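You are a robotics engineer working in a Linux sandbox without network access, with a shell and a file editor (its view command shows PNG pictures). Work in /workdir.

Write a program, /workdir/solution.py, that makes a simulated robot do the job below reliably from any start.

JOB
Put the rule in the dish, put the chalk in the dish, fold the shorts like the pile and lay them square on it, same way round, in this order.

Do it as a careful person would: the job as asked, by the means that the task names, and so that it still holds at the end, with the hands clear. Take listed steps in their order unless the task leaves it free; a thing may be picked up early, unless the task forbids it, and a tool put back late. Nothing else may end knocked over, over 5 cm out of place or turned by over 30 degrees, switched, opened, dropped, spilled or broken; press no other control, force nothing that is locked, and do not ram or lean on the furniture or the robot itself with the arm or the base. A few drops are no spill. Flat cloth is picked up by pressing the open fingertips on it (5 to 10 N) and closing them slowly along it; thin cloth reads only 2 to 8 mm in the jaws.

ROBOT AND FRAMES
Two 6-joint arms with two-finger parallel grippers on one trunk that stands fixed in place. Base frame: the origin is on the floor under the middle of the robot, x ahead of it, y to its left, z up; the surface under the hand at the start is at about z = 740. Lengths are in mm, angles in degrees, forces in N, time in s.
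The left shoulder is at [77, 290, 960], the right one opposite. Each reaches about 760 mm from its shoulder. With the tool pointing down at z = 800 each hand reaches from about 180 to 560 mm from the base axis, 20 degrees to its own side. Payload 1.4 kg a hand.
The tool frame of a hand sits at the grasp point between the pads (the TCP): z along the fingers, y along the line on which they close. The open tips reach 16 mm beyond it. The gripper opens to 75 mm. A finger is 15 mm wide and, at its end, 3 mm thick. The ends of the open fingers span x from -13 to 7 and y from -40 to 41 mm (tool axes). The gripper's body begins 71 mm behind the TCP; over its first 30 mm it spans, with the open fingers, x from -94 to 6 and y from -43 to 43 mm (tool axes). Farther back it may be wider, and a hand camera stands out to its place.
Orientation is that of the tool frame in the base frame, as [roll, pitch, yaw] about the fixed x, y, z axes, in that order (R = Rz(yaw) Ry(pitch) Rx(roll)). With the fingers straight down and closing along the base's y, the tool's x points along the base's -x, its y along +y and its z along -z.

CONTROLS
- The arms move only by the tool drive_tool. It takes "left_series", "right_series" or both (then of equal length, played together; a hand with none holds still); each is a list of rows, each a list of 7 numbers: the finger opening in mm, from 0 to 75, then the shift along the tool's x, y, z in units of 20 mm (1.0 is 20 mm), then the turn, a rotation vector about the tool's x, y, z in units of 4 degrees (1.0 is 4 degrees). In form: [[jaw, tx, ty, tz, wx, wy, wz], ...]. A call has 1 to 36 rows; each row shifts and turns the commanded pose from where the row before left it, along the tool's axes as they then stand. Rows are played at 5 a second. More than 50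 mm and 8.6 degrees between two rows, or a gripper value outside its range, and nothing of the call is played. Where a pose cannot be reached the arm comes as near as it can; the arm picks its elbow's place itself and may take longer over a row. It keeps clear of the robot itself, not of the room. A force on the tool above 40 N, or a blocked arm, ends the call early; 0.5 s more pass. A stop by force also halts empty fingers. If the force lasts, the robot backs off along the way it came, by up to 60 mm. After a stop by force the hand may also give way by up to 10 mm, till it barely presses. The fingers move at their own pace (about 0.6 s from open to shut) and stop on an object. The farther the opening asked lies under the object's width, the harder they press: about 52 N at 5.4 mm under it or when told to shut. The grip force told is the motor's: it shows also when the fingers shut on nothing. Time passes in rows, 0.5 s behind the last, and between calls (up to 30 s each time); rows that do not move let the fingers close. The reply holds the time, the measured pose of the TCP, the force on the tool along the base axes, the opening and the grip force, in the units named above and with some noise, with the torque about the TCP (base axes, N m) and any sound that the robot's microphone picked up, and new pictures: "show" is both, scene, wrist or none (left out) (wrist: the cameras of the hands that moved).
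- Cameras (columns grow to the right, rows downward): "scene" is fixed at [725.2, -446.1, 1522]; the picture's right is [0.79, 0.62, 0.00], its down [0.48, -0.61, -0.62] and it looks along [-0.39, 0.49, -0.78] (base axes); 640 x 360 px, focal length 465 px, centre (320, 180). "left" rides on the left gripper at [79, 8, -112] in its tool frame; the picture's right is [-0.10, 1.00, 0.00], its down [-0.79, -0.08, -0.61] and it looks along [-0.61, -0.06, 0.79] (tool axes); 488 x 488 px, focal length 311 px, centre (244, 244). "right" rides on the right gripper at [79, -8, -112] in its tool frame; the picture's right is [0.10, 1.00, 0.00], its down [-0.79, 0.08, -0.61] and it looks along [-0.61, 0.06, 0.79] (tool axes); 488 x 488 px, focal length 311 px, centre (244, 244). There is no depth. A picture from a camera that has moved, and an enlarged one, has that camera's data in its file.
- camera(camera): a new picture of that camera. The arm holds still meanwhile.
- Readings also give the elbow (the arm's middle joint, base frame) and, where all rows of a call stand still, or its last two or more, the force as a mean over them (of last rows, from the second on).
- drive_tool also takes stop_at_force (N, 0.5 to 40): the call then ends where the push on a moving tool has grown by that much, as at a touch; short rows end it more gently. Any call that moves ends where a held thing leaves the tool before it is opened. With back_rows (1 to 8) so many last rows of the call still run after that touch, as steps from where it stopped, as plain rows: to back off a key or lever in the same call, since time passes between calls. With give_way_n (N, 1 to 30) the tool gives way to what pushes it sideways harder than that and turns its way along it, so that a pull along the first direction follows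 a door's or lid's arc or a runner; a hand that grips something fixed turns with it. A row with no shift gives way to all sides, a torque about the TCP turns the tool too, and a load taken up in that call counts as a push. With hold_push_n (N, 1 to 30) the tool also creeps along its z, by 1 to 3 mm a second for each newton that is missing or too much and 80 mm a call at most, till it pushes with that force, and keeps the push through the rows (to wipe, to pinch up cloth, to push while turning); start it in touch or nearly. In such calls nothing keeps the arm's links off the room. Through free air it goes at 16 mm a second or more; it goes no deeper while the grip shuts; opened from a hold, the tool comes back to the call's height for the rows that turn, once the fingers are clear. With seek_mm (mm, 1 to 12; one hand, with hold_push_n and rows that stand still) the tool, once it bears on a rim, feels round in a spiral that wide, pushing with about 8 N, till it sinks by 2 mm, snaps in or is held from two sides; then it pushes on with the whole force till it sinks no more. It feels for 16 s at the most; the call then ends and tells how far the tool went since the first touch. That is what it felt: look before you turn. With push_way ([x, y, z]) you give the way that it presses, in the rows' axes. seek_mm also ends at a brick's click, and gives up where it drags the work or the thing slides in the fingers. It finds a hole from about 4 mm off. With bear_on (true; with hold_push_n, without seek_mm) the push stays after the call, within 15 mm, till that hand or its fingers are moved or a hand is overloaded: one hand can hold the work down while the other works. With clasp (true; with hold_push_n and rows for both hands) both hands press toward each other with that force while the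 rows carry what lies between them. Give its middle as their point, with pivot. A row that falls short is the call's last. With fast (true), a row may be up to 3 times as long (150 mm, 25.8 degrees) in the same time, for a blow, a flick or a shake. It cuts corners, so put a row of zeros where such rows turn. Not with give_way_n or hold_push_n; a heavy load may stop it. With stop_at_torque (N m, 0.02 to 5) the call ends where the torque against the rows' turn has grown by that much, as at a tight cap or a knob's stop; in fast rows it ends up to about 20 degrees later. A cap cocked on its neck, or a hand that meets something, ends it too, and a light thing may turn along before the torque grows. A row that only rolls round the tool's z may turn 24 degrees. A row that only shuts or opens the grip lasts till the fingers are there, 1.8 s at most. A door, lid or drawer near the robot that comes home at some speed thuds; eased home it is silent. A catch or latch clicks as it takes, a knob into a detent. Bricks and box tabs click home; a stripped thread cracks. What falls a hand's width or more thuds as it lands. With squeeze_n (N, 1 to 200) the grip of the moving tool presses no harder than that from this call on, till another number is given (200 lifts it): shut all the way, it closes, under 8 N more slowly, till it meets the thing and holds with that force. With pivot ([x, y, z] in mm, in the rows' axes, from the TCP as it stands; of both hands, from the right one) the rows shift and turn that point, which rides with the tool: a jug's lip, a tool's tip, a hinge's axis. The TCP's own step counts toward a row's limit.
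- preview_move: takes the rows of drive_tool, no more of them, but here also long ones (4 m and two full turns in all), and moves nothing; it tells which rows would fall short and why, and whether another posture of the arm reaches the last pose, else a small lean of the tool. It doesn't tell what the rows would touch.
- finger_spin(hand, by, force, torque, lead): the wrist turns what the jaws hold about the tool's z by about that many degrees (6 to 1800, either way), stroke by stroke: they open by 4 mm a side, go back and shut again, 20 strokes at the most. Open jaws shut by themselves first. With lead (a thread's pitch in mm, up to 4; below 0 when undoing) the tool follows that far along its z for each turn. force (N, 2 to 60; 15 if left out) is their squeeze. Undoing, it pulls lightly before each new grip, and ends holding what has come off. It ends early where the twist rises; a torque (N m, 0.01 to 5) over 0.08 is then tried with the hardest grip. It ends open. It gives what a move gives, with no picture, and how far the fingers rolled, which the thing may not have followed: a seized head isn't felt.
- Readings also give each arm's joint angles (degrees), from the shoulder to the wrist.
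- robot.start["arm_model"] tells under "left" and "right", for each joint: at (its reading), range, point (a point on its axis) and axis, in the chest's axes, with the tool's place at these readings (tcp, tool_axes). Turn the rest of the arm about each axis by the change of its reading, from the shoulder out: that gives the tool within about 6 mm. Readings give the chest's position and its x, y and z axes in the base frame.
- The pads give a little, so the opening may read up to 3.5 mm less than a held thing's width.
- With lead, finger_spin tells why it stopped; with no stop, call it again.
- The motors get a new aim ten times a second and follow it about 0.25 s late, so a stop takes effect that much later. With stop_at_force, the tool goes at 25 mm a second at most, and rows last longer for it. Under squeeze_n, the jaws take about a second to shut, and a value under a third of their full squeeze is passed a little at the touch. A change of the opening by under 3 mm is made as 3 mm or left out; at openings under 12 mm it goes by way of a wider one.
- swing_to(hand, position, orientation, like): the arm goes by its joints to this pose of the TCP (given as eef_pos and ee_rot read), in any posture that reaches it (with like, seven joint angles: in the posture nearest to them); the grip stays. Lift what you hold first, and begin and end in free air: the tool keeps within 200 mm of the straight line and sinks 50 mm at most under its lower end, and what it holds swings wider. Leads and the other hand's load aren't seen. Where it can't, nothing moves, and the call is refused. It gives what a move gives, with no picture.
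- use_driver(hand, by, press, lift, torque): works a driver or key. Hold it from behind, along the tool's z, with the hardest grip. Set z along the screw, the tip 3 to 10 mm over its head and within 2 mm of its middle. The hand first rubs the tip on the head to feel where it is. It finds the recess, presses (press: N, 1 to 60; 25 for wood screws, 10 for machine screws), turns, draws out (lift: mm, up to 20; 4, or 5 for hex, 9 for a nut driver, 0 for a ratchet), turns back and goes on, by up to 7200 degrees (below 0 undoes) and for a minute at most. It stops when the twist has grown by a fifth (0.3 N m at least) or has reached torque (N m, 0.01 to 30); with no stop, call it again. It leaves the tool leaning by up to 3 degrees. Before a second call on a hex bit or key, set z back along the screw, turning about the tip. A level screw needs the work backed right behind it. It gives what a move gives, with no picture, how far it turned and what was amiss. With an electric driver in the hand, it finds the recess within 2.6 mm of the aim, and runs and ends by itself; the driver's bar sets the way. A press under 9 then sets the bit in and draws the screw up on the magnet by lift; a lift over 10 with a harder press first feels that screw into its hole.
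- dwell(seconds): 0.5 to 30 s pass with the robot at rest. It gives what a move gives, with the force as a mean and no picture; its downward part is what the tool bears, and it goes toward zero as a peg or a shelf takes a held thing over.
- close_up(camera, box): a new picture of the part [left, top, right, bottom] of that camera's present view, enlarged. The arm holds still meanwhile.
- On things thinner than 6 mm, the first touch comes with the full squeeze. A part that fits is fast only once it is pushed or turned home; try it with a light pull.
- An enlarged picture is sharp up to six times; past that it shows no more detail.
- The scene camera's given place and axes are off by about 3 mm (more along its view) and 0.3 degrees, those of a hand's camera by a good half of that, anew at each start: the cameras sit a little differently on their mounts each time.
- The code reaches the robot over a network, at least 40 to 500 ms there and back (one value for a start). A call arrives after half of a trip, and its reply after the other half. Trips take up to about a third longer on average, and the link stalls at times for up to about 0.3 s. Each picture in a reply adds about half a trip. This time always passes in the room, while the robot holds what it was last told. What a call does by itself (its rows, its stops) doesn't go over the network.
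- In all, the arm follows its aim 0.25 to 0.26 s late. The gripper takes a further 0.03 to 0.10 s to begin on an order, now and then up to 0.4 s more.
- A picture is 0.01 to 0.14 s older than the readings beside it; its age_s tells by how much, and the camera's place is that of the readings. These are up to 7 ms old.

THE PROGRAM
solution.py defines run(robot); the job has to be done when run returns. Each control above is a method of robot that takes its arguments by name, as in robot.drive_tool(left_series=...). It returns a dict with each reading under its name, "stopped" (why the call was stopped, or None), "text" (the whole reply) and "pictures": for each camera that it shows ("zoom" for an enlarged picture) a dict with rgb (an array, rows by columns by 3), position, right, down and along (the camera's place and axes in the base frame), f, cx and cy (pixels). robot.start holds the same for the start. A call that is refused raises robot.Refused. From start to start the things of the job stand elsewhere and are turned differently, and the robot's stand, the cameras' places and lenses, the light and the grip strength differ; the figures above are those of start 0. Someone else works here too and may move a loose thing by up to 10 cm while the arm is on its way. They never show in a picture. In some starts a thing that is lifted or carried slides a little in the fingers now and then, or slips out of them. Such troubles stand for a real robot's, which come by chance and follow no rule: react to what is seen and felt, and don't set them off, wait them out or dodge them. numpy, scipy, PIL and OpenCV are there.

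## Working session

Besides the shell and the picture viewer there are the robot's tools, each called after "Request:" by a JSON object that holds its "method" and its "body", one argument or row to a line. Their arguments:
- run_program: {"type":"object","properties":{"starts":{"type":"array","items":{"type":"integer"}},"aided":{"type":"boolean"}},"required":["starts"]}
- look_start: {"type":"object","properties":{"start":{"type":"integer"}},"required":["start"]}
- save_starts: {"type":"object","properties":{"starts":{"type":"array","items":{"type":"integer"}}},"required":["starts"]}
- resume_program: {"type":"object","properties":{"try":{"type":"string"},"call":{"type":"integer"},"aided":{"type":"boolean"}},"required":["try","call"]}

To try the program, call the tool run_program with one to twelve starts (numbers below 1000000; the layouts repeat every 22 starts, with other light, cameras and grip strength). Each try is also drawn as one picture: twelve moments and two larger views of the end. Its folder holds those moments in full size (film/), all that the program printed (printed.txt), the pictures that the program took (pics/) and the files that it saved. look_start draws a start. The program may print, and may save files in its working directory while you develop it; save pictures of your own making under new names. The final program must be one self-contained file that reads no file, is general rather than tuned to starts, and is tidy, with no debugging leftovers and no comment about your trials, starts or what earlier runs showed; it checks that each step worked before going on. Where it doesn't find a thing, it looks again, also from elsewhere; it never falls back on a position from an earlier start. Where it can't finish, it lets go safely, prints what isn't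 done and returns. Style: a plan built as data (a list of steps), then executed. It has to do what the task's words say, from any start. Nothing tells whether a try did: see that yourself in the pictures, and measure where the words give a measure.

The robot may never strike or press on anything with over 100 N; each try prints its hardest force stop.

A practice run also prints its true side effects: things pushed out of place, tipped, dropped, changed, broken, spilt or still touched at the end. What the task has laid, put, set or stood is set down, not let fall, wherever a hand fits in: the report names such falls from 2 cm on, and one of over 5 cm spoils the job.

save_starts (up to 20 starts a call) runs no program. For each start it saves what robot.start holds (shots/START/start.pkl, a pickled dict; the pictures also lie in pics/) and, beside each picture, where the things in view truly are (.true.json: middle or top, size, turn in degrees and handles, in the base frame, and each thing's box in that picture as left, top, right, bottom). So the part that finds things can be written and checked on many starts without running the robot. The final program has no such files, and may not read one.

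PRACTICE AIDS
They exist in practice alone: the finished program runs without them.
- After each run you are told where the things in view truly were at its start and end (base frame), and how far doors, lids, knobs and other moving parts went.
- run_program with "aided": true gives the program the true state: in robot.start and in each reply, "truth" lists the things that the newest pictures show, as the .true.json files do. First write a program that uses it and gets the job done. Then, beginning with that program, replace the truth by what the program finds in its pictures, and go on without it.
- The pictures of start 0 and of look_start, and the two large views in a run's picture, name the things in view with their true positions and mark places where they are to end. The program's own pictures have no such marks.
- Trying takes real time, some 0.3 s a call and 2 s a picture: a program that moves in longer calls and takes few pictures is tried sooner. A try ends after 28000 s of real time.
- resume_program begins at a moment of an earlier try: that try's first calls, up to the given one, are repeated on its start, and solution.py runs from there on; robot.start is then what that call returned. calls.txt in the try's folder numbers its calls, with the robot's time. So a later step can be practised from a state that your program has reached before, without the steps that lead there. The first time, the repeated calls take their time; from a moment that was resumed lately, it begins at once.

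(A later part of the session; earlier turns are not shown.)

Request:
{"method": "run_program", "body": {
  "starts": [0,2,5,7,9,12,15,17,19,20,21,40],
  "aided": true
}}

```text
start 0: the program ran to its end; ended at 422 s after 263 calls; force stops 0; side effects: none; picture: runs/049_start0/film.png
truly, at the start (base frame, mm): rule middle [520.0, 260.0, 751.0], turned 97.0 degrees; crew dish top [311.0, 161.0, 744.0], turned -105.0 degrees; chalk middle [643.0, 185.0, 751.0], turned -4.0 degrees; work shorts middle [468.0, -260.0, 743.0], its own corners (two of the hem, then the upper outer ends) [[259.0, 77.0, 746.0], [203.0, -555.0, 746.0], [691.0, -479.0, 747.0], [725.0, -87.0, 751.0]], the middle of its top edge [709.0, -281.0, 742.0], 100% lying open; dish middle [311.0, 161.0, 754.0], turned -105.0 degrees
truly, at the end (base frame, mm): rule middle [305.0, 140.0, 755.0], turned 165.0 degrees; crew dish top [311.0, 161.0, 744.0], turned -105.0 degrees; chalk middle [321.0, 183.0, 755.0], turned -16.0 degrees; work shorts middle [373.0, -758.0, 782.0], its own corners (two of the hem, then the upper outer ends) [[448.0, -900.0, 773.0], [462.0, -930.0, 771.0], [532.0, -800.0, 775.0], [517.0, -811.0, 798.0]], the middle of its top edge [514.0, -620.0, 792.0], 31% lying open; dish middle [311.0, 161.0, 754.0], turned -105.0 degrees; folded shorts middle [372.0, -780.0, 748.0], turned -88.0 degrees

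start 2: the program ran to its end; ended at 422 s after 257 calls; force stops 0; side effects: none; picture: runs/049_start2/film.png
truly, at the start (base frame, mm): rule middle [495.0, 193.0, 751.0], turned -60.0 degrees; crew dish top [293.0, 205.0, 744.0], turned -95.0 degrees; chalk middle [626.0, 181.0, 751.0], turned 99.0 degrees; work shorts middle [468.0, -260.0, 743.0], its own corners (two of the hem, then the upper outer ends) [[259.0, 77.0, 746.0], [203.0, -555.0, 746.0], [691.0, -479.0, 747.0], [725.0, -87.0, 751.0]], the middle of its top edge [709.0, -281.0, 742.0], 100% lying open; dish middle [293.0, 205.0, 754.0], turned -95.0 degrees
truly, at the end (base frame, mm): rule middle [291.0, 182.0, 755.0], turned -6.0 degrees; crew dish top [293.0, 205.0, 744.0], turned -95.0 degrees; chalk middle [300.0, 230.0, 755.0], turned -5.0 degrees; work shorts middle [455.0, -730.0, 782.0], its own corners (two of the hem, then the upper outer ends) [[540.0, -893.0, 774.0], [567.0, -869.0, 771.0], [618.0, -739.0, 774.0], [610.0, -771.0, 788.0]], the middle of its top edge [581.0, -579.0, 794.0], 32% lying open; dish middle [293.0, 205.0, 754.0], turned -95.0 degrees; folded shorts middle [456.0, -753.0, 748.0], turned -86.0 degrees

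start 5: the program ran to its end; ended at 528 s after 275 calls; force stops 0; side effects: none; picture: runs/049_start5/film.png
truly, at the start (base frame, mm): rule middle [437.0, 162.0, 751.0], turned -77.0 degrees; crew dish top [287.0, 146.0, 744.0], turned -92.0 degrees; chalk middle [559.0, 124.0, 751.0], turned 128.0 degrees; work shorts middle [468.0, -310.0, 743.0], its own corners (two of the hem, then the upper outer ends) [[259.0, 27.0, 746.0], [203.0, -605.0, 746.0], [691.0, -529.0, 747.0], [725.0, -137.0, 751.0]], the middle of its top edge [709.0, -331.0, 742.0], 100% lying open; dish middle [287.0, 146.0, 754.0], turned -92.0 degrees
truly, at the end (base frame, mm): rule middle [285.0, 124.0, 755.0], turned -3.0 degrees; crew dish top [284.0, 146.0, 744.0], turned -92.0 degrees; chalk middle [288.0, 174.0, 755.0], turned 177.0 degrees; work shorts middle [483.0, -791.0, 782.0], its own corners (two of the hem, then the upper outer ends) [[572.0, -920.0, 773.0], [581.0, -961.0, 770.0], [641.0, -835.0, 775.0], [629.0, -838.0, 794.0]], the middle of its top edge [620.0, -646.0, 788.0], 31% lying open; folded shorts middle [495.0, -812.0, 764.0], turned -82.0 degrees; folded shorts middle [477.0, -812.0, 748.0], turned -84.0 degrees; dish middle [284.0, 146.0, 754.0], turned -92.0 degrees

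start 7: the program ran to its end; ended at 483 s after 283 calls; force stops 0; side effects: none; picture: runs/049_start7/film.png
truly, at the start (base frame, mm): rule middle [422.0, 62.0, 751.0], turned -83.0 degrees; crew dish top [242.0, 111.0, 744.0], turned -93.0 degrees; chalk middle [566.0, 84.0, 751.0], turned 22.0 degrees; work shorts middle [418.0, -310.0, 743.0], its own corners (two of the hem, then the upper outer ends) [[209.0, 27.0, 746.0], [153.0, -605.0, 746.0], [641.0, -529.0, 747.0], [675.0, -137.0, 751.0]], the middle of its top edge [659.0, -331.0, 742.0], 100% lying open; dish middle [242.0, 111.0, 754.0], turned -93.0 degrees
truly, at the end (base frame, mm): rule middle [252.0, 95.0, 755.0], turned -5.0 degrees; crew dish top [242.0, 111.0, 744.0], turned -93.0 degrees; chalk middle [271.0, 137.0, 755.0], turned -3.0 degrees; work shorts middle [450.0, -806.0, 782.0], its own corners (two of the hem, then the upper outer ends) [[523.0, -940.0, 773.0], [529.0, -987.0, 765.0], [601.0, -870.0, 775.0], [591.0, -864.0, 795.0]], the middle of its top edge [603.0, -676.0, 784.0], 31% lying open; folded shorts middle [457.0, -823.0, 764.0], turned -87.0 degrees; folded shorts middle [438.0, -825.0, 748.0], turned -90.0 degrees; dish middle [242.0, 111.0, 754.0], turned -93.0 degrees

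start 9: the program ran to its end; ended at 383 s after 246 calls; force stops 0; side effects: none; picture: runs/049_start9/film.png
truly, at the start (base frame, mm): rule middle [462.0, 168.0, 751.0], turned -143.0 degrees; crew dish top [298.0, 225.0, 744.0], turned -97.0 degrees; chalk middle [536.0, 282.0, 751.0], turned 98.0 degrees; work shorts middle [468.0, -210.0, 743.0], its own corners (two of the hem, then the upper outer ends) [[259.0, 127.0, 746.0], [203.0, -505.0, 746.0], [691.0, -429.0, 747.0], [725.0, -37.0, 751.0]], the middle of its top edge [709.0, -231.0, 742.0], 100% lying open; dish middle [298.0, 225.0, 754.0], turned -97.0 degrees
truly, at the end (base frame, mm): rule middle [295.0, 201.0, 755.0], turned 174.0 degrees; crew dish top [298.0, 225.0, 744.0], turned -97.0 degrees; chalk middle [301.0, 246.0, 755.0], turned 172.0 degrees; work shorts middle [486.0, -724.0, 782.0], its own corners (two of the hem, then the upper outer ends) [[578.0, -875.0, 773.0], [591.0, -873.0, 784.0], [644.0, -750.0, 772.0], [638.0, -774.0, 789.0]], the middle of its top edge [617.0, -579.0, 791.0], 30% lying open; dish middle [298.0, 225.0, 754.0], turned -97.0 degrees; folded shorts middle [497.0, -740.0, 764.0], turned -84.0 degrees; folded shorts middle [479.0, -740.0, 748.0], turned -86.0 degrees

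start 12: the program ran to its end; ended at 465 s after 324 calls; force stops 0; side effects: none; picture: runs/049_start12/film.png
truly, at the start (base frame, mm): rule middle [494.0, 162.0, 751.0], turned -37.0 degrees; crew dish top [257.0, 96.0, 744.0], turned -90.0 degrees; chalk middle [501.0, 13.0, 751.0], turned 19.0 degrees; work shorts middle [418.0, -310.0, 743.0], its own corners (two of the hem, then the upper outer ends) [[209.0, 27.0, 746.0], [153.0, -605.0, 746.0], [641.0, -529.0, 747.0], [675.0, -137.0, 751.0]], the middle of its top edge [659.0, -331.0, 742.0], 100% lying open; dish middle [257.0, 96.0, 754.0], turned -90.0 degrees
truly, at the end (base frame, mm): rule middle [273.0, 74.0, 755.0], turned 0.0 degrees; crew dish top [257.0, 96.0, 744.0], turned -90.0 degrees; chalk middle [276.0, 124.0, 755.0], turned -1.0 degrees; work shorts middle [422.0, -773.0, 781.0], its own corners (two of the hem, then the upper outer ends) [[441.0, -940.0, 774.0], [484.0, -940.0, 774.0], [575.0, -839.0, 774.0], [543.0, -882.0, 785.0]], the middle of its top edge [595.0, -693.0, 783.0], 33% lying open; folded shorts middle [425.0, -818.0, 764.0], turned -108.0 degrees; folded shorts middle [417.0, -802.0, 748.0], turned -110.0 degrees; dish middle [257.0, 96.0, 754.0], turned -90.0 degrees

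start 15: the program ran to its end; ended at 428 s after 245 calls; force stops 0; side effects: none; picture: runs/049_start15/film.png
truly, at the start (base frame, mm): rule middle [545.0, 255.0, 751.0], turned 124.0 degrees; crew dish top [301.0, 183.0, 744.0], turned -90.0 degrees; chalk middle [520.0, 63.0, 751.0], turned -24.0 degrees; work shorts middle [468.0, -260.0, 743.0], its own corners (two of the hem, then the upper outer ends) [[259.0, 77.0, 746.0], [203.0, -555.0, 746.0], [691.0, -479.0, 747.0], [725.0, -87.0, 751.0]], the middle of its top edge [709.0, -281.0, 742.0], 100% lying open; dish middle [301.0, 183.0, 754.0], turned -90.0 degrees
truly, at the end (base frame, mm): rule middle [299.0, 162.0, 755.0], turned 179.0 degrees; crew dish top [301.0, 183.0, 744.0], turned -90.0 degrees; chalk middle [298.0, 207.0, 755.0], turned -1.0 degrees; work shorts middle [416.0, -773.0, 782.0], its own corners (two of the hem, then the upper outer ends) [[493.0, -917.0, 773.0], [500.0, -945.0, 776.0], [571.0, -825.0, 776.0], [554.0, -835.0, 798.0]], the middle of its top edge [566.0, -645.0, 791.0], 31% lying open; dish middle [301.0, 183.0, 754.0], turned -90.0 degrees; folded shorts middle [430.0, -796.0, 764.0], turned -89.0 degrees; folded shorts middle [410.0, -799.0, 748.0], turned -91.0 degrees

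start 17: the program ran to its end; ended at 410 s after 251 calls; force stops 0; side effects: none; picture: runs/049_start17/film.png
truly, at the start (base frame, mm): rule middle [414.0, 109.0, 751.0], turned -93.0 degrees; crew dish top [276.0, 115.0, 744.0], turned -97.0 degrees; chalk middle [483.0, 79.0, 751.0], turned -121.0 degrees; work shorts middle [418.0, -310.0, 743.0], its own corners (two of the hem, then the upper outer ends) [[209.0, 27.0, 746.0], [153.0, -605.0, 746.0], [641.0, -528.0, 747.0], [675.0, -137.0, 751.0]], the middle of its top edge [659.0, -331.0, 742.0], 100% lying open; dish middle [276.0, 115.0, 754.0], turned -97.0 degrees
truly, at the end (base frame, mm): rule middle [275.0, 94.0, 755.0], turned -7.0 degrees; crew dish top [276.0, 115.0, 744.0], turned -97.0 degrees; chalk middle [280.0, 141.0, 755.0], turned 176.0 degrees; work shorts middle [339.0, -787.0, 782.0], its own corners (two of the hem, then the upper outer ends) [[381.0, -949.0, 774.0], [400.0, -956.0, 777.0], [488.0, -854.0, 774.0], [474.0, -875.0, 793.0]], the middle of its top edge [505.0, -685.0, 791.0], 31% lying open; folded shorts middle [354.0, -804.0, 764.0], turned -93.0 degrees; folded shorts middle [333.0, -800.0, 748.0], turned -96.0 degrees; dish middle [276.0, 115.0, 754.0], turned -97.0 degrees

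start 19: the program ran to its end; ended at 433 s after 269 calls; force stops 0; side effects: none; picture: runs/049_start19/film.png
truly, at the start (base frame, mm): rule middle [486.0, 112.0, 751.0], turned -120.0 degrees; chalk middle [622.0, 16.0, 751.0], turned 125.0 degrees; work shorts middle [418.0, -310.0, 743.0], its own corners (two of the hem, then the upper outer ends) [[209.0, 27.0, 746.0], [153.0, -605.0, 746.0], [641.0, -528.0, 747.0], [675.0, -137.0, 751.0]], the middle of its top edge [659.0, -331.0, 742.0], 100% lying open; dish middle [245.0, 120.0, 754.0], turned -95.0 degrees
truly, at the end (base frame, mm): rule middle [256.0, 101.0, 755.0], turned 176.0 degrees; crew dish top [245.0, 120.0, 744.0], turned -95.0 degrees; chalk middle [264.0, 147.0, 755.0], turned 174.0 degrees; work shorts middle [381.0, -780.0, 782.0], its own corners (two of the hem, then the upper outer ends) [[444.0, -938.0, 773.0], [462.0, -948.0, 777.0], [536.0, -825.0, 774.0], [524.0, -841.0, 794.0]], the middle of its top edge [525.0, -646.0, 790.0], 30% lying open; folded shorts middle [392.0, -803.0, 764.0], turned -88.0 degrees; folded shorts middle [373.0, -806.0, 748.0], turned -91.0 degrees; dish middle [245.0, 120.0, 754.0], turned -95.0 degrees

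start 20: the program ran to its end; ended at 482 s after 265 calls; force stops 0; side effects: none; picture: runs/049_start20/film.png
truly, at the start (base frame, mm): rule middle [494.0, 129.0, 751.0], turned -135.0 degrees; crew dish top [318.0, 181.0, 744.0], turned -79.0 degrees; chalk middle [597.0, 140.0, 751.0], turned -81.0 degrees; work shorts middle [468.0, -260.0, 743.0], its own corners (two of the hem, then the upper outer ends) [[259.0, 77.0, 746.0], [203.0, -555.0, 746.0], [691.0, -479.0, 747.0], [725.0, -87.0, 751.0]], the middle of its top edge [709.0, -281.0, 742.0], 100% lying open; dish middle [318.0, 181.0, 754.0], turned -79.0 degrees
truly, at the end (base frame, mm): rule middle [323.0, 158.0, 755.0], turned -169.0 degrees; crew dish top [318.0, 181.0, 744.0], turned -79.0 degrees; chalk middle [316.0, 204.0, 755.0], turned -168.0 degrees; work shorts middle [400.0, -781.0, 782.0], its own corners (two of the hem, then the upper outer ends) [[476.0, -924.0, 773.0], [483.0, -954.0, 773.0], [552.0, -837.0, 774.0], [540.0, -842.0, 795.0]], the middle of its top edge [549.0, -649.0, 788.0], 31% lying open; dish middle [318.0, 181.0, 754.0], turned -79.0 degrees; folded shorts middle [409.0, -798.0, 764.0], turned -88.0 degrees; folded shorts middle [390.0, -800.0, 748.0], turned -91.0 degrees

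start 21: the program ran to its end; ended at 436 s after 242 calls; force stops 0; side effects: none; picture: runs/049_start21/film.png
truly, at the start (base frame, mm): rule middle [522.0, 95.0, 751.0], turned 63.0 degrees; crew dish top [313.0, 167.0, 744.0], turned -86.0 degrees; chalk middle [537.0, 212.0, 751.0], turned -61.0 degrees; work shorts middle [468.0, -260.0, 743.0], its own corners (two of the hem, then the upper outer ends) [[259.0, 77.0, 746.0], [203.0, -555.0, 746.0], [691.0, -479.0, 747.0], [725.0, -87.0, 751.0]], the middle of its top edge [709.0, -281.0, 742.0], 100% lying open; dish middle [313.0, 167.0, 754.0], turned -86.0 degrees
truly, at the end (base frame, mm): rule middle [313.0, 145.0, 755.0], turned 4.0 degrees; crew dish top [313.0, 167.0, 744.0], turned -86.0 degrees; chalk middle [311.0, 192.0, 755.0], turned 0.0 degrees; work shorts middle [448.0, -769.0, 782.0], its own corners (two of the hem, then the upper outer ends) [[509.0, -922.0, 773.0], [525.0, -940.0, 780.0], [603.0, -825.0, 774.0], [594.0, -833.0, 794.0]], the middle of its top edge [602.0, -639.0, 789.0], 31% lying open; folded shorts middle [460.0, -787.0, 764.0], turned -85.0 degrees; dish middle [313.0, 167.0, 754.0], turned -86.0 degrees; folded shorts middle [442.0, -787.0, 748.0], turned -88.0 degrees

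start 40: the program ran to its end; ended at 549 s after 286 calls; force stops 0; side effects: none; picture: runs/049_start40/film.png
truly, at the start (base frame, mm): rule middle [530.0, 338.0, 751.0], turned 17.0 degrees; crew dish top [345.0, 335.0, 744.0], turned -91.0 degrees; chalk middle [656.0, 228.0, 751.0], turned -162.0 degrees; work shorts middle [518.0, -110.0, 743.0], its own corners (two of the hem, then the upper outer ends) [[309.0, 227.0, 746.0], [253.0, -405.0, 746.0], [741.0, -329.0, 747.0], [775.0, 63.0, 751.0]], the middle of its top edge [759.0, -131.0, 742.0], 100% lying open; dish middle [345.0, 335.0, 754.0], turned -91.0 degrees
truly, at the end (base frame, mm): rule middle [341.0, 313.0, 755.0], turned -1.0 degrees; crew dish top [345.0, 335.0, 744.0], turned -91.0 degrees; chalk middle [347.0, 359.0, 755.0], turned 179.0 degrees; work shorts middle [476.0, -574.0, 782.0], its own corners (two of the hem, then the upper outer ends) [[525.0, -726.0, 773.0], [539.0, -751.0, 772.0], [624.0, -653.0, 775.0], [616.0, -644.0, 793.0]], the middle of its top edge [645.0, -459.0, 784.0], 31% lying open; dish middle [345.0, 335.0, 754.0], turned -91.0 degrees
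```

```bash
cd /workdir; python3 dev/score.py 049; grep "! call" runs/049_start*/my.txt | cut -c1-200; python3 dev/t40.py 049;  python3 dev/t41.py 049
```

```text
049:0   out waist   0 crease   7 spine  -4 hem  -4 | size   7  -8 ang  0.6 margin   8 | under  33 top 813 neck [-5 -7] | S1 [11, 8, -17, 0] S2hem [-83, -304] | [ 0.1 -0.2] 0.1 276
049:2   out waist   6 crease   1 spine  13 hem -12 | size   7   1 ang  4.4 margin   2 | under  35 top 799 neck [-11   2] | S1 [19, -14, -6, -1] S2hem [-82, -292] | [3.9 3.3] 0.1 273
049:5   out waist   8 crease  -7 spine  -3 hem   1 | size   1  -2 ang -1.9 margin   7 | under  42 top 811 neck [  8 -12] | S1 [11, 29, -15, 8] S2hem [-73, -313] | [ 3.5 -5.4] -0.7 273
049:7   out waist  14 crease  -7 spine  -2 hem   9 | size   7   7 ang -3.6 margin   1 | under  47 top 810 neck [ 14 -19] | S1 [12, 21, -5, 22] S2hem [-69, -318] | [4.4 2.6] 0.1 276
049:9   out waist   6 crease  -5 spine  -4 hem -16 | size   1 -20 ang  2.3 margin   5 | under  14 top 803 neck [ -3 -11] | S1 [15, -2, -7, -5] S2hem [-72, -296] | [-2.6 -5.1] -0.2 275
049:12  out waist  10 crease   4 spine  32 hem -43 | size  14 -11 ang  6.2 margin -18 | under  43 top 804 neck [-16  13] | S1 [21, -17, -15, -20] S2hem [-70, -274] | [-5.  0.4] 0.8 271
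049:15  out waist   1 crease  -1 spine   2 hem  -8 | size   0  -6 ang -1.1 margin  13 | under  28 top 804 neck [  0 -10] | S1 [13, 18, -17, 2] S2hem [-79, -304] | [0.8 1.4] 0.1 276
049:17  out waist   6 crease  16 spine -12 hem  -9 | size  22 -21 ang -3.7 margin  -1 | under  19 top 809 neck [  6 -32] | S1 [17, 4, -17, -12] S2hem [-76, -289] | [-4.8 -4.6] -0.7 274
049:19  out waist   4 crease   5 spine   0 hem -11 | size   9 -11 ang  0.8 margin  10 | under  21 top 803 neck [-1 -6] | S1 [12, 9, -14, -16] S2hem [-77, -295] | [ 8.4 -0.6] -0.6 276
049:20  out waist   6 crease -11 spine  -3 hem   0 | size  -5  -3 ang -1.6 margin   9 | under  30 top 807 neck [  6 -14] | S1 [14, 14, -10, 10] S2hem [-67, -310] | [-3.7 -2.7] -0.7 275
049:21  out waist  15 crease  14 spine  -5 hem   0 | size  29  -5 ang -4.2 margin  -4 | under  24 top 810 neck [ 15 -23] | S1 [18, 5, -10, 2] S2hem [-80, -306] | [7.6 3.2] -0.2 277
049:40  out waist   2 crease  -8 spine  -2 hem -13 | size  -6 -15 ang  0.9 margin  10 | under  28 top 804 neck [-1 -2] | S1 [18, 20, -12, 15] S2hem [-73, -302] | [-0.7 -1.6] -0.4 275
mean [ 6.5  0.7  1.  -8.8  7.2 -7.8 -0.1  3.5] sd [ 4.5  8.4 10.8 12.4 10.   8.   3.1  8.1]
runs/049_start12/my.txt:  ! call 124 None ["left hand out of reach, approached as far as the arm can: row 1 (row 1: the arm would meet the robot's body; short by 0.0 mm and 0.0 degrees)"]
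runs/049_start12/my.txt:  ! call 125 None ["left hand out of reach, approached as far as the arm can: row 1 (row 1: the arm would meet the robot's body; short by 5.0 mm and 0.0 degrees)"]
runs/049_start12/my.txt:  ! call 126 None ["left hand out of reach, approached as far as the arm can: row 1 (row 1: the arm would meet the robot's body; short by 5.0 mm and 0.0 degrees)"]
runs/049_start12/my.txt:  ! call 127 None ["left hand out of reach, approached as far as the arm can: row 1 (row 1: the arm would meet the robot's body; short by 5.0 mm and 0.0 degrees)"]
runs/049_start12/my.txt:  ! call 128 None ["left hand out of reach, approached as far as the arm can: row 1 (row 1: the arm would meet the robot's body; short by 5.0 mm and 0.0 degrees)"]
runs/049_start12/my.txt:  ! call 144 None ["left hand out of reach, approached as far as the arm can: row 3 (row 3: the arm would meet the robot's body; short by 0.0 mm and 0.0 degrees)"]
runs/049_start12/my.txt:  ! call 145 None ["left hand out of reach, approached as far as the arm can: row 1 (row 1: the arm would meet the robot's body; short by 0.0 mm and 0.0 degrees)"]
runs/049_start12/my.txt:  ! call 146 None ["left hand out of reach, approached as far as the arm can: row 1 (row 1: the arm would meet the robot's body; short by 4.0 mm and 0.0 degrees)"]
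runs/049_start12/my.txt:  ! call 147 None ["left hand out of reach, approached as far as the arm can: row 1 (row 1: the arm would meet the robot's body; short by 3.0 mm and 0.0 degrees)"]
runs/049_start2/my.txt:  ! call 82 stopped in row 7 (left hand): the held thing left the tool; the commanded pose is now the measured one []
049:0    skew  3 cr  8 | halved L -175 -308 R -186 -316 LW  276 -194 neck  290   -7 | S2 L -106 -288 R  -83 -304 spine -258   2 outer -281 -255 | width 309 None None
049:12   skew  3 cr  8 | halved L -166 -318 R -186 -301 LW  281 -211 neck  297  -16 | S2 L -118 -293 R  -70 -274 spine -267  15 outer -277 -269 | width 306 None None
049:15   skew  3 cr  8 | halved L -175 -301 R -188 -319 LW  274 -194 neck  288   -8 | S2 L  -97 -296 R  -79 -304 spine -264   9 outer -269 -268 | width 311 None None
049:17   skew  3 cr  8 | halved L -164 -310 R -181 -313 LW  282 -206 neck  298  -15 | S2 L -103 -295 R  -76 -289 spine -267   0 outer -276 -259 | width 296 None None
049:19   skew  3 cr  8 | halved L -180 -309 R -192 -318 LW  274 -215 neck  286  -21 | S2 L -108 -307 R  -77 -295 spine -255   7 outer -274 -252 | width 306 None None
049:2    skew  3 cr  8 | halved L -171 -329 R -190 -315 LW  285 -202 neck  292  -11 | S2 L -111 -310 R  -82 -292 spine -266  -4 outer -276 -273 | width 318 None None
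049:20   skew  3 cr  8 | halved L -169 -302 R -183 -315 LW  286 -186 neck  294    0 | S2 L  -82 -302 R  -67 -310 spine -263   1 outer -259 -277 | width 314 None None
049:21   skew  3 cr  8 | halved L -171 -312 R -189 -317 LW  283 -203 neck  295  -14 | S2 L -110 -309 R  -80 -306 spine -269  -7 outer -279 -267 | width 312 None None
049:40   skew  3 cr  8 | halved L -165 -296 R -183 -317 LW  282 -186 neck  295   -5 | S2 L -104 -301 R  -73 -302 spine -270  -4 outer -265 -279 | width 302 None None
049:5    skew  3 cr  8 | halved L -184 -284 R -195 -312 LW  269 -182 neck  283    1 | S2 L  -90 -293 R  -73 -313 spine -265  -2 outer -265 -277 | width 315 None None
049:7    skew  3 cr  8 | halved L -177 -297 R -188 -318 LW  285 -179 neck  292   -4 | S2 L -102 -294 R  -69 -318 spine -260  -1 outer -262 -282 | width 324 None None
049:9    skew  3 cr  8 | halved L -167 -321 R -182 -319 LW  290 -201 neck  293   -8 | S2 L  -89 -307 R  -72 -296 spine -270  -3 outer -271 -262 | width 297 None None
s/049_start0  [  10  -16    5    1    7    6 -309    5   13  309]
/049_start12  [  15  -19    2   -1   18    5 -285   11    9  306]
/049_start15  [   7  -18    5    2    3    4 -311    7   -3  311]
/049_start17  [  16  -18    7    3   13    4 -298    9    0  296]
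/049_start19  [   8  -16    5    1    5    8 -297    2  -19  306]
s/049_start2  [  16  -18    4    0   17    4 -304   12    8  318]
/049_start20  [   6  -16    5    2    2    5 -315    5    0  314]
/049_start21  [   7  -18    2    0    7    5 -303   -3  -11  312]
/049_start40  [  10  -11    7    2    5    4 -311    9   -9  302]
s/049_start5  [   6  -13    4    0    2    5 -313    0   -8  315]
s/049_start7  [  10  -18    6    1    6    4 -314   -4   -1  324]
s/049_start9  [  16  -16    9    1    9    3 -311   15    6  297]
[  10.7  -16.4    5.1    1.2    7.8    4.7 -305.9    5.7   -1.2  309.2] [3.9 2.2 2.  1.1 5.2 1.1 8.5 5.7 9.  8. ]
loss [39.34, 1.19, 0.21, -3.54, 0.4] se [16.04, 0.62, 0.48, 1.72, 0.33] sd 5.7 3.8
lossL [-30.25, -0.79, 1.94, 0.6, -0.93] se [24.09, 0.93, 0.73, 2.59, 0.49] sd 9.0 5.7
width [237.86, -2.34, 1.13, 5.73, -1.41] se [23.38, 0.9, 0.7, 2.51, 0.48] sd 8.0 5.5
```

```bash
cd /workdir && cat dev/towdata.py dev/t36.py dev/t38.py dev/t31.py
```

```text
exec(open('/workdir/dev/off.py').read())
import re
def load(d):
    txt=open(d+'/my.txt').read()
    if 'LAID' not in txt or 'S2 result' not in txt and 'resumed' not in txt: return
    L=pickle.load(open(d+'/log.pkl','rb'))
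    m=re.search(r'checkpoint lay_on_pile call (\d+) clock ([\d.]+)',txt)
    k=[i for i,c in enumerate(L) if abs(c[2].get('clock',0)-float(m[2]))<.06][0]; base=int(m[1])-k
    piles=[t for c in L for t in c[2].get('truth',[]) if t['name']=='folded shorts' and t['centre'][2]>756]
    if norm(np.subtract(piles[0]['centre'],piles[-1]['centre']))>15: return
    f=Frame(piles[-1]['centre'][:2],piles[-1]['yaw']+90).moved(139,158.5)
    tows={int(m[1])-base:(float(m[2]),float(m[3]),int(m[4])) for m in re.finditer(r'tow (\d+) grip \[ *(\S+) +(\S+) *\] to go (\d+)',txt)}
    tracks={int(m[1])-base:np.array([float(m[2]),float(m[3])]) for m in re.finditer(r'track (\d+) F\(.*?\) -> F\((\S+) (\S+)',txt)}
    first,last=min(tows),max(tows); path=[]; obs=[]; tip=None; T=None
    P=lambda t:f.local(np.array(t['own_corners']+[t['neck']]+t['corners']))
    for i,(n,kw,r) in enumerate(L[:k]):
        if 'true_tips' in r and 'right_series' in kw:
            new=r['true_tips']['right'][0]; R=Rotation.from_euler('xyz',r['right_ee_rot'],degrees=True).as_matrix()
            if i>first and kw['right_series'][0][0]==0:
                pts=[np.zeros(3)]; p=np.zeros(3); A=R.copy()
                for row in kw['right_series'][::-1]:
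                    A=A@Rotation.from_rotvec(-4*np.array(row[4:]),degrees=True).as_matrix(); p=p-A@(20*np.array(row[1:4])); pts.append(p+16*(A[:,2]-R[:,2]))
                pts=new+np.array(pts[::-1]); pts+=(tip-pts[0])*np.linspace(1,0,len(pts))[:,None]; path+=list(pts[1:])
            if i<=first or kw['right_series'][0][0]==0: tip=new
            if i<=first: path=[tip]
        for t in r.get('truth',[]):
            if t['name']=='work shorts': T=t
        if i in tows and i in tracks: obs.append((len(path)-1,P(T),f.local(tracks[i])))
    Tend=[t for c in L for t in c[2].get('truth',[]) if t['name']=='work shorts'][-1]
    path=np.array(path); path=np.c_[f.local(path),path[:,2]-740]
    est=re.search(r'pile est \[ *(\S+) +(\S+) *\] (\S+)',txt)
    return dict(name=d.split('/')[-1],path=path,obs=obs,end=P(Tend),grip=np.array(tows[last][:2]),est=np.array([float(x) for x in est.groups()]),pile=(f.origin,f.angle))
if __name__=='__main__':
    D=[x for a in sys.argv[1:] for d in sorted(glob.glob('/workdir/runs/%s_start*'%a)) for x in [load(d)] if x]
    pickle.dump(D,open('/workdir/dev/tows.pkl','wb')); print(len(D))
src=open('/workdir/dev/t33.py').read().split("show(base)")[0]; exec(src)
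base.update(v0=65,v1=165)
keys=['L','skew','climb']
x=least_squares(lambda x:res({**base,**dict(zip(keys,x))})*(1+1.5*last),[base[k] for k in keys],x_scale=[30,2,2]).x
show({**base,**dict(zip(keys,x))}); show({**base,'L':240,'skew':8.5,'climb':-7.5})
import sys; args=sys.argv[1:]; 
exec(open('/workdir/dev/towdata.py').read().split("if __name__")[0])
class H:
    error=np.zeros(6)
    def camera_chain(s,p): return free_screws(p),np.zeros(6)
OUTD=[]
for d in sorted(sum([glob.glob('/workdir/runs/%s_start*'%a) for a in args],[])):
    x=load(d)
    if not x: continue
    txt=open(d+'/my.txt').read(); L=pickle.load(open(d+'/log.pkl','rb')); arms={s:Arm(L[0][2],s) for s in SIDES}
    tows=[int(m) for m in re.findall(r'tow (\d+) grip',txt)]; tr=[int(m) for m in re.findall(r'track (\d+) ',txt)]; W=[]
    for i in [t for t in tows if t in tr]:
        r=[c[2] for c in L[:i+1] if 'left_eef_pos' in c[2]][-1]
        for a in arms.values(): a.read(r)
        S=[]
        for k in (i-1,i):
            for c,p in L[k][2].get('pictures',{}).items():
                s=Sight(p,H(),np.vstack([a.balls() for a in arms.values()])); s.place,s.axes=p['true_place'],p['true_axes']
                S.append((c,s.place,tuple(s.rim(749,0.))))
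        W.append(S)
    x['watch']=W; OUTD.append(x)
pickle.dump(OUTD,open('/workdir/dev/watch.pkl','wb')); print(len(OUTD))
exec(open('/workdir/dev/off.py').read())
import re
for d in sorted(sum([glob.glob('/workdir/runs/%s_start*'%a) for a in sys.argv[1:]],[])):
    txt=open(d+'/my.txt').read()
    if 'LAID' not in txt: continue
    L=pickle.load(open(d+'/log.pkl','rb')); base=int((re.search(r'resumed.*',txt) and 0) or 0)
    n_end=int(re.search(r'checkpoint lay_on_pile call (\d+)',txt)[1])
    clock=float(re.search(r'checkpoint lay_on_pile call \d+ clock ([\d.]+)',txt)[1])
    k=[i for i,c in enumerate(L) if abs(c[2].get('clock',0)-clock)<.06][0]; base=n_end-k
    pile=[t for c in L for t in c[2].get('truth',[]) if t['name']=='folded shorts' and t['centre'][2]>756][-1]
    f=Frame(pile['centre'][:2],pile['yaw']+90).moved(139,158.5)
    tows={int(m[1])-base:(float(m[2]),float(m[3]),int(m[4])) for m in re.finditer(r'tow (\d+) grip \[ *(\S+) +(\S+) *\] to go (\d+)',txt)}
    tracks={int(m[1])-base:np.array([float(m[2]),float(m[3])]) for m in re.finditer(r'track (\d+) F\(.*?\) -> F\((\S+) (\S+)',txt)}
    out=[]; tip=None; neck=None; last=max(tows)
    for i,(n,kw,r) in enumerate(L):
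        if 'true_tips' in r and (i<=last or r['right_gripper_width']<20 and i<k): tip=r['true_tips']['right'][0]
        for t in r.get('truth',[]):
            if t['name']=='work shorts': neck=np.array(t['neck']); T=t
        if i in tows and i in tracks and tows[i][2]<420:
            g=np.array(tows[i][:2]); sl=heading(-g); a=heading(neck[:2]-tip[:2])-sl-f.angle; e=heading(tracks[i]-tip[:2])-sl-f.angle
            out.append('%d: v%.0f %.1f(%+.1f)'%(tows[i][2],f.local(tip)[1],a,e-a))
    a=heading(neck[:2]-tip[:2])-sl-f.angle
    print(d.split('/')[-1],' | '.join(out[-4:]),'|| end tip',f.local(tip).round(),'grip',g.round(),'angle %.1f'%a,'len %.0f'%(norm(neck[:2]-tip[:2])-norm(g)))
```

```bash
cd /workdir && for s in 12 2 21 17 7; do echo == $s; sed -n '/^S2 result/,$p' runs/049_start$s/my.txt | grep "track\|tow\|LAID\|S2" | cut -c1-200; done
```

```text
== 12
S2 result F(726.0 -35.0 3.2) corners [[-277, -269], [-70, -274], [1, 14], [-267, 15]] own [[-118, -293], [-70, -274], [0, -162], [-10, -197]] top 787.0
   track 249 F(706.1 -18.2 47.7) -> F(712.3 -21.8 48.1) sd [1.5 2.3 0.7] z 748.2 truth [[-291, -143], [-244, -163], [-115, -134], [-147, -151], [-1, -19]]
   tow 249 grip [-249.7 -251.6] to go 805 angle 9.3 end -2.0
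   track 253 F(689.6 -44.1 54.5) -> F(678.0 -38.9 56.4) sd [1.  1.8 0.7] z 746.4 truth [[-290, -152], [-240, -170], [-113, -135], [-144, -153], [-5, -15]]
   tow 253 grip [-250.1 -252.4] to go 747 angle 17.8 end -2.0
   track 257 F(661.5 -67.7 63.0) -> F(651.9 -63.0 67.9) sd [0.9 1.6 0.7] z 750.1 truth [[-300, -135], [-252, -155], [-123, -126], [-155, -143], [-10, -11]]
   tow 257 grip [-255.5 -248.7] to go 693 angle 28.1 end -2.0
   track 261 F(633.1 -115.5 72.3) -> F(614.4 -119.4 74.7) sd [0.8 1.6 0.7] z 751.3 truth [[-284, -153], [-235, -171], [-108, -134], [-139, -153], [-1, -12]]
   tow 261 grip [-254.2 -248.2] to go 618 angle 35.4 end -2.0
   track 265 F(610.1 -168.9 79.7) -> F(596.7 -171.3 83.1) sd [0.8 1.5 0.7] z 749.7 truth [[-296, -145], [-247, -164], [-117, -129], [-149, -148], [-9, -10]]
   tow 265 grip [-255.3 -246.9] to go 552 angle 40.1 end -2.0
   track 269 F(603.5 -227.8 84.1) -> F(585.2 -245.0 88.5) sd [1.7 2.4 0.8] z 749.2 truth [[-297, -141], [-245, -161], [-113, -130], [-144, -148], [-3, -11]]
   tow 269 grip [-255.3 -246.9] to go 490 angle 41.9 end -2.0
   track 273 F(594.3 -299.8 85.9) -> F(593.6 -311.7 86.7) sd [1.9 2.8 0.9] z 749.6 truth [[-311, -140], [-251, -162], [-119, -130], [-151, -149], [-10, -12]]
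   tow 273 grip [-255.3 -246.9] to go 429 angle 39.2 end -2.0
   track 277 F(604.6 -357.5 83.2) -> F(606.1 -380.2 83.5) sd [2.6 3.4 1.1] z 751.2 truth [[-310, -135], [-244, -160], [-110, -130], [-142, -149], [0, -12]]
   tow 277 grip [-255.3 -246.9] to go 375 angle 33.7 end -2.0
   track 281 F(617.6 -415.6 77.7) -> F(605.7 -420.3 76.7) sd [2.3 3.  1.1] z 748.7 truth [[-319, -153], [-252, -182], [-119, -149], [-149, -168], [-10, -29]]
   tow 281 grip [-255.3 -246.9] to go 324 angle 27.9 end -2.0
   track 285 F(626.1 -479.2 71.9) -> F(636.6 -483.7 72.9) sd [4.4 5.6 2. ] z 750.6 truth [[-311, -114], [-258, -147], [-118, -128], [-153, -144], [-6, -14]]
   tow 285 grip [-255.3 -246.9] to go 264 angle 15.2 end -2.0
   track 289 F(655.3 -543.6 59.3) -> F(654.6 -536.1 57.9) sd [4.3 6.5 2. ] z 747.5 truth [[-268, -148], [-220, -165], [-97, -130], [-140, -150], [-3, -8]]
   tow 289 grip [-255.3 -246.9] to go 210 angle 4.6 end -2.0
   track 293 F(655.8 -592.5 48.6) -> F(659.2 -593.2 49.9) sd [5.4 7.4 2.5] z 749.6 truth [[-272, -130], [-225, -150], [-110, -119], [-152, -136], [-6, -7]]
   tow 293 grip [-255.3 -246.9] to go 145 angle -6.8 end -2.0
   tow 294 grip [-255.3 -246.9] to go 86 angle -15.1 end -2.2
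   tow 295 grip [-255.3 -246.9] to go 51 angle -19.2 end -2.0
   track 310 F(601.5 -708.3 -17.2) -> F(586.8 -683.8 -12.9) sd [2.9 2.4 0.5] z 786.9 truth [[-85, -282], [-43, -273], [23, -154], [2, -203], [10, -7]]
LAID corners [[-45, -256], [-17, 32], [-282, 3], [-268, -274]] own [[-86, -270], [-45, -256], [10, -132], [-7, -183], [-16, 13]] z [774, 774, 774, 785, 783] top 804.0 | seen [-21.3  19. ] 4.3 pile est
== 2
S2 result F(715.0 -52.0 0.7) corners [[-276, -273], [-82, -292], [1, 7], [-266, -4]] own [[-111, -310], [-82, -292], [0, -176], [-4, -192]] top 787.0
   track 201 F(710.5 -36.3 46.0) -> F(713.9 -43.7 46.8) sd [1.5 2.2 0.8] z 748.9 truth [[-305, -141], [-273, -149], [-132, -128], [-147, -136], [-5, -6]]
   tow 201 grip [-253.7 -246.5] to go 652 angle 10.6 end -2.0
   track 205 F(683.4 -68.4 54.7) -> F(671.4 -64.2 55.6) sd [1.1 1.8 0.8] z 748.1 truth [[-299, -157], [-265, -164], [-126, -133], [-140, -141], [-6, -3]]
   tow 205 grip [-251.5 -249.3] to go 580 angle 20.1 end -2.0
   track 209 F(650.5 -98.3 64.8) -> F(633.7 -98.9 67.3) sd [0.8 1.6 0.7] z 749.3 truth [[-300, -151], [-266, -159], [-127, -130], [-141, -138], [-6, -3]]
   tow 209 grip [-250.7 -248.5] to go 512 angle 30.4 end -2.0
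   track 213 F(616.8 -153.1 75.2) -> F(601.0 -155.7 77.9) sd [0.9 1.7 0.7] z 747.4 truth [[-311, -147], [-272, -156], [-130, -128], [-145, -136], [-10, 0]]
   tow 213 grip [-250.7 -248.5] to go 439 angle 37.5 end -2.0
   track 217 F(597.2 -216.9 82.2) -> F(578.5 -225.5 85.6) sd [0.8 1.5 0.6] z 747.1 truth [[-326, -135], [-273, -155], [-129, -129], [-143, -137], [-7, -2]]
   tow 217 grip [-250.7 -248.5] to go 377 angle 40.5 end -2.0
   track 221 F(588.1 -278.3 85.2) -> F(580.3 -285.6 87.0) sd [1.9 2.8 0.8] z 749.2 truth [[-326, -138], [-271, -155], [-129, -128], [-143, -135], [-7, 0]]
   tow 221 grip [-250.7 -248.5] to go 314 angle 35.9 end -2.0
   track 225 F(596.6 -337.4 80.7) -> F(592.6 -337.0 81.4) sd [2.1 3.1 1. ] z 748.9 truth [[-321, -140], [-272, -156], [-126, -132], [-143, -138], [-9, -4]]
   tow 225 grip [-250.7 -248.5] to go 257 angle 25.3 end -2.0
   track 229 F(623.4 -403.2 70.1) -> F(618.4 -399.8 70.7) sd [2.2 3.3 1.1] z 748.6 truth [[-296, -146], [-253, -155], [-121, -127], [-142, -136], [-7, 0]]
   tow 229 grip [-250.7 -248.5] to go 195 angle 16.5 end -2.0
   track 233 F(636.9 -459.3 61.3) -> F(632.1 -455.3 60.7) sd [3.2 4.3 1.4] z 748.4 truth [[-277, -159], [-249, -157], [-123, -121], [-142, -135], [-8, 4]]
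   tow 233 grip [-250.7 -248.5] to go 139 angle 11.5 end -2.0
   tow 234 grip [-250.7 -248.5] to go 84 angle 4.5 end -2.3
   tow 235 grip [-250.7 -248.5] to go 51 angle 4.6 end -2.5
   track 249 F(596.1 -575.9 7.1) -> F(575.7 -570.5 10.9) sd [2.7 2.4 0.6] z 783.4 truth [[-96, -310], [-65, -291], [10, -173], [-4, -203], [4, -9]]
LAID corners [[-278, -286], [-61, -284], [-11, 13], [-279, -11]] own [[-90, -305], [-61, -284], [6, -161], [-6, -192], [-11, 2]] z [774, 771, 774, 788, 794] top 799.0 | seen [-19.6   7.9] 3.8 pile est
== 21
S2 result F(717.0 -54.0 -0.9) corners [[-279, -267], [-80, -306], [0, 0], [-269, -7]] own [[-110, -309], [-80, -306], [0, -190], [-6, -191]] top 785.0
   track 185 F(717.3 -35.8 44.7) -> F(714.8 -51.9 45.0) sd [1.7 2.6 0.8] z 749.5 truth [[-298, -139], [-276, -159], [-136, -135], [-141, -132], [0, -3]]
   tow 185 grip [-253.3 -241.6] to go 683 angle 9.5 end -2.0
   track 189 F(678.5 -79.5 53.2) -> F(671.8 -77.1 54.6) sd [1.4 2.5 0.8] z 747.3 truth [[-298, -146], [-274, -166], [-135, -137], [-141, -134], [-4, -1]]
   tow 189 grip [-254.6 -241.6] to go 613 angle 19.4 end -2.0
   track 193 F(644.8 -112.6 62.9) -> F(633.8 -114.0 64.5) sd [1.1 2.  0.7] z 749.6 truth [[-297, -147], [-273, -167], [-132, -139], [-138, -134], [-1, 0]]
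   tow 193 grip [-254.2 -241. ] to go 542 angle 27.7 end -2.0
   track 197 F(617.5 -152.7 71.2) -> F(607.6 -159.3 72.1) sd [1.  2.1 0.7] z 749.6 truth [[-298, -146], [-275, -166], [-132, -137], [-138, -133], [-2, 2]]
   tow 197 grip [-254.2 -241. ] to go 480 angle 35.9 end -2.0
   track 201 F(593.5 -216.9 79.4) -> F(580.4 -225.0 81.2) sd [0.8 1.7 0.7] z 747.8 truth [[-303, -141], [-279, -162], [-133, -137], [-138, -132], [-3, 2]]
   tow 201 grip [-254.2 -241. ] to go 411 angle 41.5 end -2.0
   track 205 F(573.9 -283.7 84.9) -> F(569.6 -295.3 84.6) sd [1.  2.  0.7] z 750.3 truth [[-305, -141], [-277, -163], [-130, -138], [-136, -136], [0, 0]]
   tow 205 grip [-254.2 -241. ] to go 346 angle 40.8 end -2.0
   track 209 F(575.0 -351.5 84.2) -> F(585.4 -361.3 82.2) sd [2.2 2.8 0.9] z 750.2 truth [[-313, -128], [-286, -156], [-134, -138], [-140, -136], [-2, -2]]
   tow 209 grip [-254.2 -241. ] to go 276 angle 29.5 end -2.0
   track 213 F(609.0 -419.9 72.9) -> F(615.3 -425.2 70.7) sd [2.5 3.6 1.1] z 749.8 truth [[-289, -136], [-269, -160], [-130, -136], [-135, -135], [1, 2]]
   tow 213 grip [-254.2 -241. ] to go 213 angle 17.8 end -2.0
   track 217 F(631.6 -470.9 61.2) -> F(633.3 -474.6 59.4) sd [2.3 3.9 1.3] z 749.2 truth [[-274, -137], [-266, -162], [-137, -133], [-140, -136], [-3, 1]]
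   tow 217 grip [-254.2 -241. ] to go 156 angle 10.8 end -2.0
   tow 218 grip [-254.2 -241. ] to go 100 angle 9.9 end -1.8
   tow 219 grip [-254.2 -241. ] to go 60 angle 3.2 end -1.6
   track 234 F(591.9 -613.2 4.8) -> F(601.6 -635.6 -1.5) sd [3.1 2.7 0.7] z 783.1 truth [[-85, -289], [-69, -306], [6, -189], [-3, -198], [0, -3]]
LAID corners [[-88, -317], [15, -23], [-252, -5], [-292, -263]] own [[-102, -297], [-88, -317], [0, -209], [-10, -216], [15, -23]] z [773, 780, 774, 794, 789] top 810.0 | seen [  7.8 -23.2] -6.3 pile 
== 17
S2 result F(726.0 -48.0 -1.0) corners [[-76, -289], [1, 8], [-267, 0], [-276, -259]] own [[-103, -295], [-76, -289], [0, -175], [-9, -190]] top 781.0
   track 185 F(713.5 -20.4 46.1) -> F(720.6 -46.6 43.0) sd [1.7 2.5 0.8] z 748.2 truth [[-276, -145], [-253, -160], [-118, -131], [-135, -136], [3, -5]]
   tow 185 grip [-242.7 -240.3] to go 713 angle 2.0 end -2.0
   track 189 F(693.2 -67.6 46.7) -> F(695.8 -74.7 45.8) sd [1.6 2.6 0.8] z 748.1 truth [[-275, -149], [-251, -164], [-119, -132], [-135, -137], [2, -4]]
   tow 189 grip [-243.4 -240.1] to go 671 angle 7.8 end -2.0
   track 193 F(660.3 -108.9 52.4) -> F(665.3 -118.5 51.0) sd [1.1 2.2 0.8] z 749.4 truth [[-273, -152], [-250, -165], [-116, -132], [-133, -137], [3, -3]]
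   tow 193 grip [-243.6 -239.7] to go 607 angle 12.4 end -2.0
   track 197 F(640.1 -155.1 56.9) -> F(641.9 -158.7 56.9) sd [1.2 2.4 0.8] z 746.9 truth [[-280, -150], [-256, -163], [-121, -132], [-138, -137], [-2, -4]]
   tow 197 grip [-244.5 -239.5] to go 545 angle 17.1 end -2.0
   track 201 F(621.0 -195.7 61.5) -> F(620.8 -200.9 61.1) sd [1.1 2.3 0.8] z 747.0 truth [[-279, -152], [-256, -166], [-120, -135], [-137, -140], [0, -6]]
   tow 201 grip [-244.5 -239.3] to go 488 angle 21.7 end -2.0
   track 205 F(596.5 -255.4 66.1) -> F(598.4 -265.9 65.8) sd [1.2 2.7 0.9] z 748.7 truth [[-286, -145], [-260, -161], [-121, -132], [-137, -137], [-1, -2]]
   tow 205 grip [-244.5 -239.3] to go 423 angle 23.9 end -2.0
   track 209 F(582.5 -317.8 68.3) -> F(576.6 -325.2 69.3) sd [1.3 2.6 0.8] z 748.9 truth [[-295, -138], [-264, -158], [-119, -133], [-136, -137], [-1, -3]]
   tow 209 grip [-244.5 -239.3] to go 367 angle 25.1 end -2.0
   track 213 F(568.2 -375.2 69.5) -> F(557.1 -381.2 70.5) sd [2.  3.  0.9] z 749.2 truth [[-295, -144], [-263, -164], [-118, -138], [-136, -143], [-1, -9]]
   tow 213 grip [-244.5 -239.3] to go 306 angle 22.2 end -2.0
   track 217 F(552.5 -429.5 66.6) -> F(558.5 -431.1 66.1) sd [2.  3.3 1. ] z 749.5 truth [[-292, -142], [-262, -160], [-121, -136], [-138, -141], [-3, -6]]
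   tow 217 grip [-244.5 -239.3] to go 248 angle 10.6 end -2.0
   track 221 F(563.4 -496.0 55.0) -> F(565.7 -496.4 54.7) sd [2.4 4.2 1.4] z 748.7 truth [[-264, -142], [-241, -157], [-115, -128], [-130, -136], [2, 3]]
   tow 221 grip [-244.5 -239.3] to go 188 angle 1.4 end -2.0
   track 225 F(556.6 -562.4 45.8) -> F(551.1 -564.4 45.4) sd [4.2 5.8 2.1] z 749.0 truth [[-239, -153], [-224, -166], [-112, -122], [-122, -135], [8, 5]]
   tow 225 grip [-244.5 -239.3] to go 128 angle -0.7 end -1.9
   tow 226 grip [-244.5 -239.3] to go 74 angle -3.0 end -1.9
   tow 227 grip [-244.5 -239.3] to go 73 angle 0.7 end -1.5
   tow 228 grip [-244.5 -239.3] to go 54 angle -4.9 end -1.2
   track 243 F(496.1 -657.4 -3.7) -> F(499.3 -680.0 -10.0) sd [2.9 3.  0.6] z 782.1 truth [[-70, -285], [-50, -289], [19, -173], [9, -196], [7, -4]]
LAID corners [[-85, -308], [6, -22], [-262, -12], [-294, -272]] own [[-104, -302], [-85, -308], [-3, -201], [-15, -223], [6, -32]] z [774, 777, 774, 793, 791] top 809.0 | seen [  4.6 -22.4] -6.3 pile 
== 7
S2 result F(719.0 -53.0 -1.5) corners [[-69, -318], [0, 0], [-260, -1], [-262, -282]] own [[-102, -294], [-69, -318], [0, -197], [-5, -183]] top 779.0
   track 217 F(718.5 -46.3 45.0) -> F(715.8 -49.9 44.9) sd [0.9 1.7 0.7] z 750.7 truth [[-282, -134], [-278, -174], [-143, -140], [-136, -127], [0, -4]]
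   tow 217 grip [-247.3 -256.5] to go 717 angle 5.4 end -2.0
   track 221 F(693.6 -71.6 51.4) -> F(683.2 -70.6 52.5) sd [1.  1.9 0.7] z 750.8 truth [[-281, -135], [-276, -175], [-141, -140], [-135, -127], [0, -2]]
   tow 221 grip [-245.9 -256.8] to go 665 angle 15.3 end -2.0
   track 225 F(654.7 -107.4 61.6) -> F(644.4 -107.6 63.3) sd [0.9 1.9 0.7] z 751.3 truth [[-282, -132], [-278, -172], [-141, -138], [-137, -125], [0, -1]]
   tow 225 grip [-246.  -256.2] to go 592 angle 23.7 end -2.0
   track 229 F(626.5 -150.8 69.8) -> F(617.4 -150.3 72.6) sd [1.  2.  0.8] z 750.9 truth [[-288, -127], [-286, -165], [-147, -135], [-142, -122], [-4, -1]]
   tow 229 grip [-247.8 -255. ] to go 523 angle 31.9 end -2.0
   track 233 F(599.8 -212.7 77.7) -> F(592.0 -222.4 78.9) sd [1.  1.7 0.7] z 749.7 truth [[-286, -131], [-284, -169], [-144, -138], [-139, -125], [-4, 0]]
   tow 233 grip [-247.8 -255. ] to go 450 angle 37.0 end -2.0
   track 237 F(586.5 -284.4 82.8) -> F(578.8 -296.3 83.6) sd [1.2 1.6 0.7] z 751.6 truth [[-284, -130], [-286, -165], [-142, -139], [-137, -125], [-1, -1]]
   tow 237 grip [-247.8 -255. ] to go 385 angle 38.4 end -2.0
   track 241 F(581.7 -345.9 84.2) -> F(587.7 -358.0 82.6) sd [2.3 2.7 0.9] z 750.2 truth [[-281, -134], [-286, -167], [-144, -139], [-138, -126], [-2, -3]]
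   tow 241 grip [-247.8 -255. ] to go 321 angle 33.3 end -2.0
   track 245 F(595.4 -410.3 79.2) -> F(609.5 -417.3 77.1) sd [2.4 3.2 1. ] z 750.2 truth [[-276, -123], [-292, -158], [-144, -139], [-138, -126], [-2, -3]]
   tow 245 grip [-247.8 -255. ] to go 259 angle 19.1 end -2.0
   track 249 F(635.5 -477.8 64.9) -> F(641.7 -480.9 65.4) sd [4.4 5.7 1.9] z 749.8 truth [[-259, -117], [-283, -155], [-150, -131], [-144, -121], [-1, -3]]
   tow 249 grip [-247.8 -255. ] to go 195 angle 7.8 end -2.0
   track 253 F(649.7 -552.5 53.6) -> F(648.7 -550.3 53.0) sd [4.4 5.4 1.9] z 748.8 truth [[-247, -130], [-273, -165], [-149, -131], [-141, -127], [-3, -2]]
   tow 253 grip [-247.8 -255. ] to go 136 angle 1.7 end -2.0
   tow 254 grip [-247.8 -255. ] to go 74 angle -0.7 end -2.2
   tow 255 grip [-247.8 -255. ] to go 47 angle 0.9 end -2.1
   track 269 F(591.8 -654.6 3.1) -> F(602.0 -674.0 -1.7) sd [3.1 2.4 0.6] z 782.9 truth [[-71, -268], [-64, -315], [5, -196], [-6, -190], [1, -2]]
LAID corners [[-271, -281], [-76, -326], [14, -19], [-251, -2]] own [[-79, -279], [-76, -326], [2, -213], [-7, -206], [14, -19]] z [773, 765, 775, 795, 784] top 810.0 | seen [  9.1 -20. ] -4.7 pile es
```

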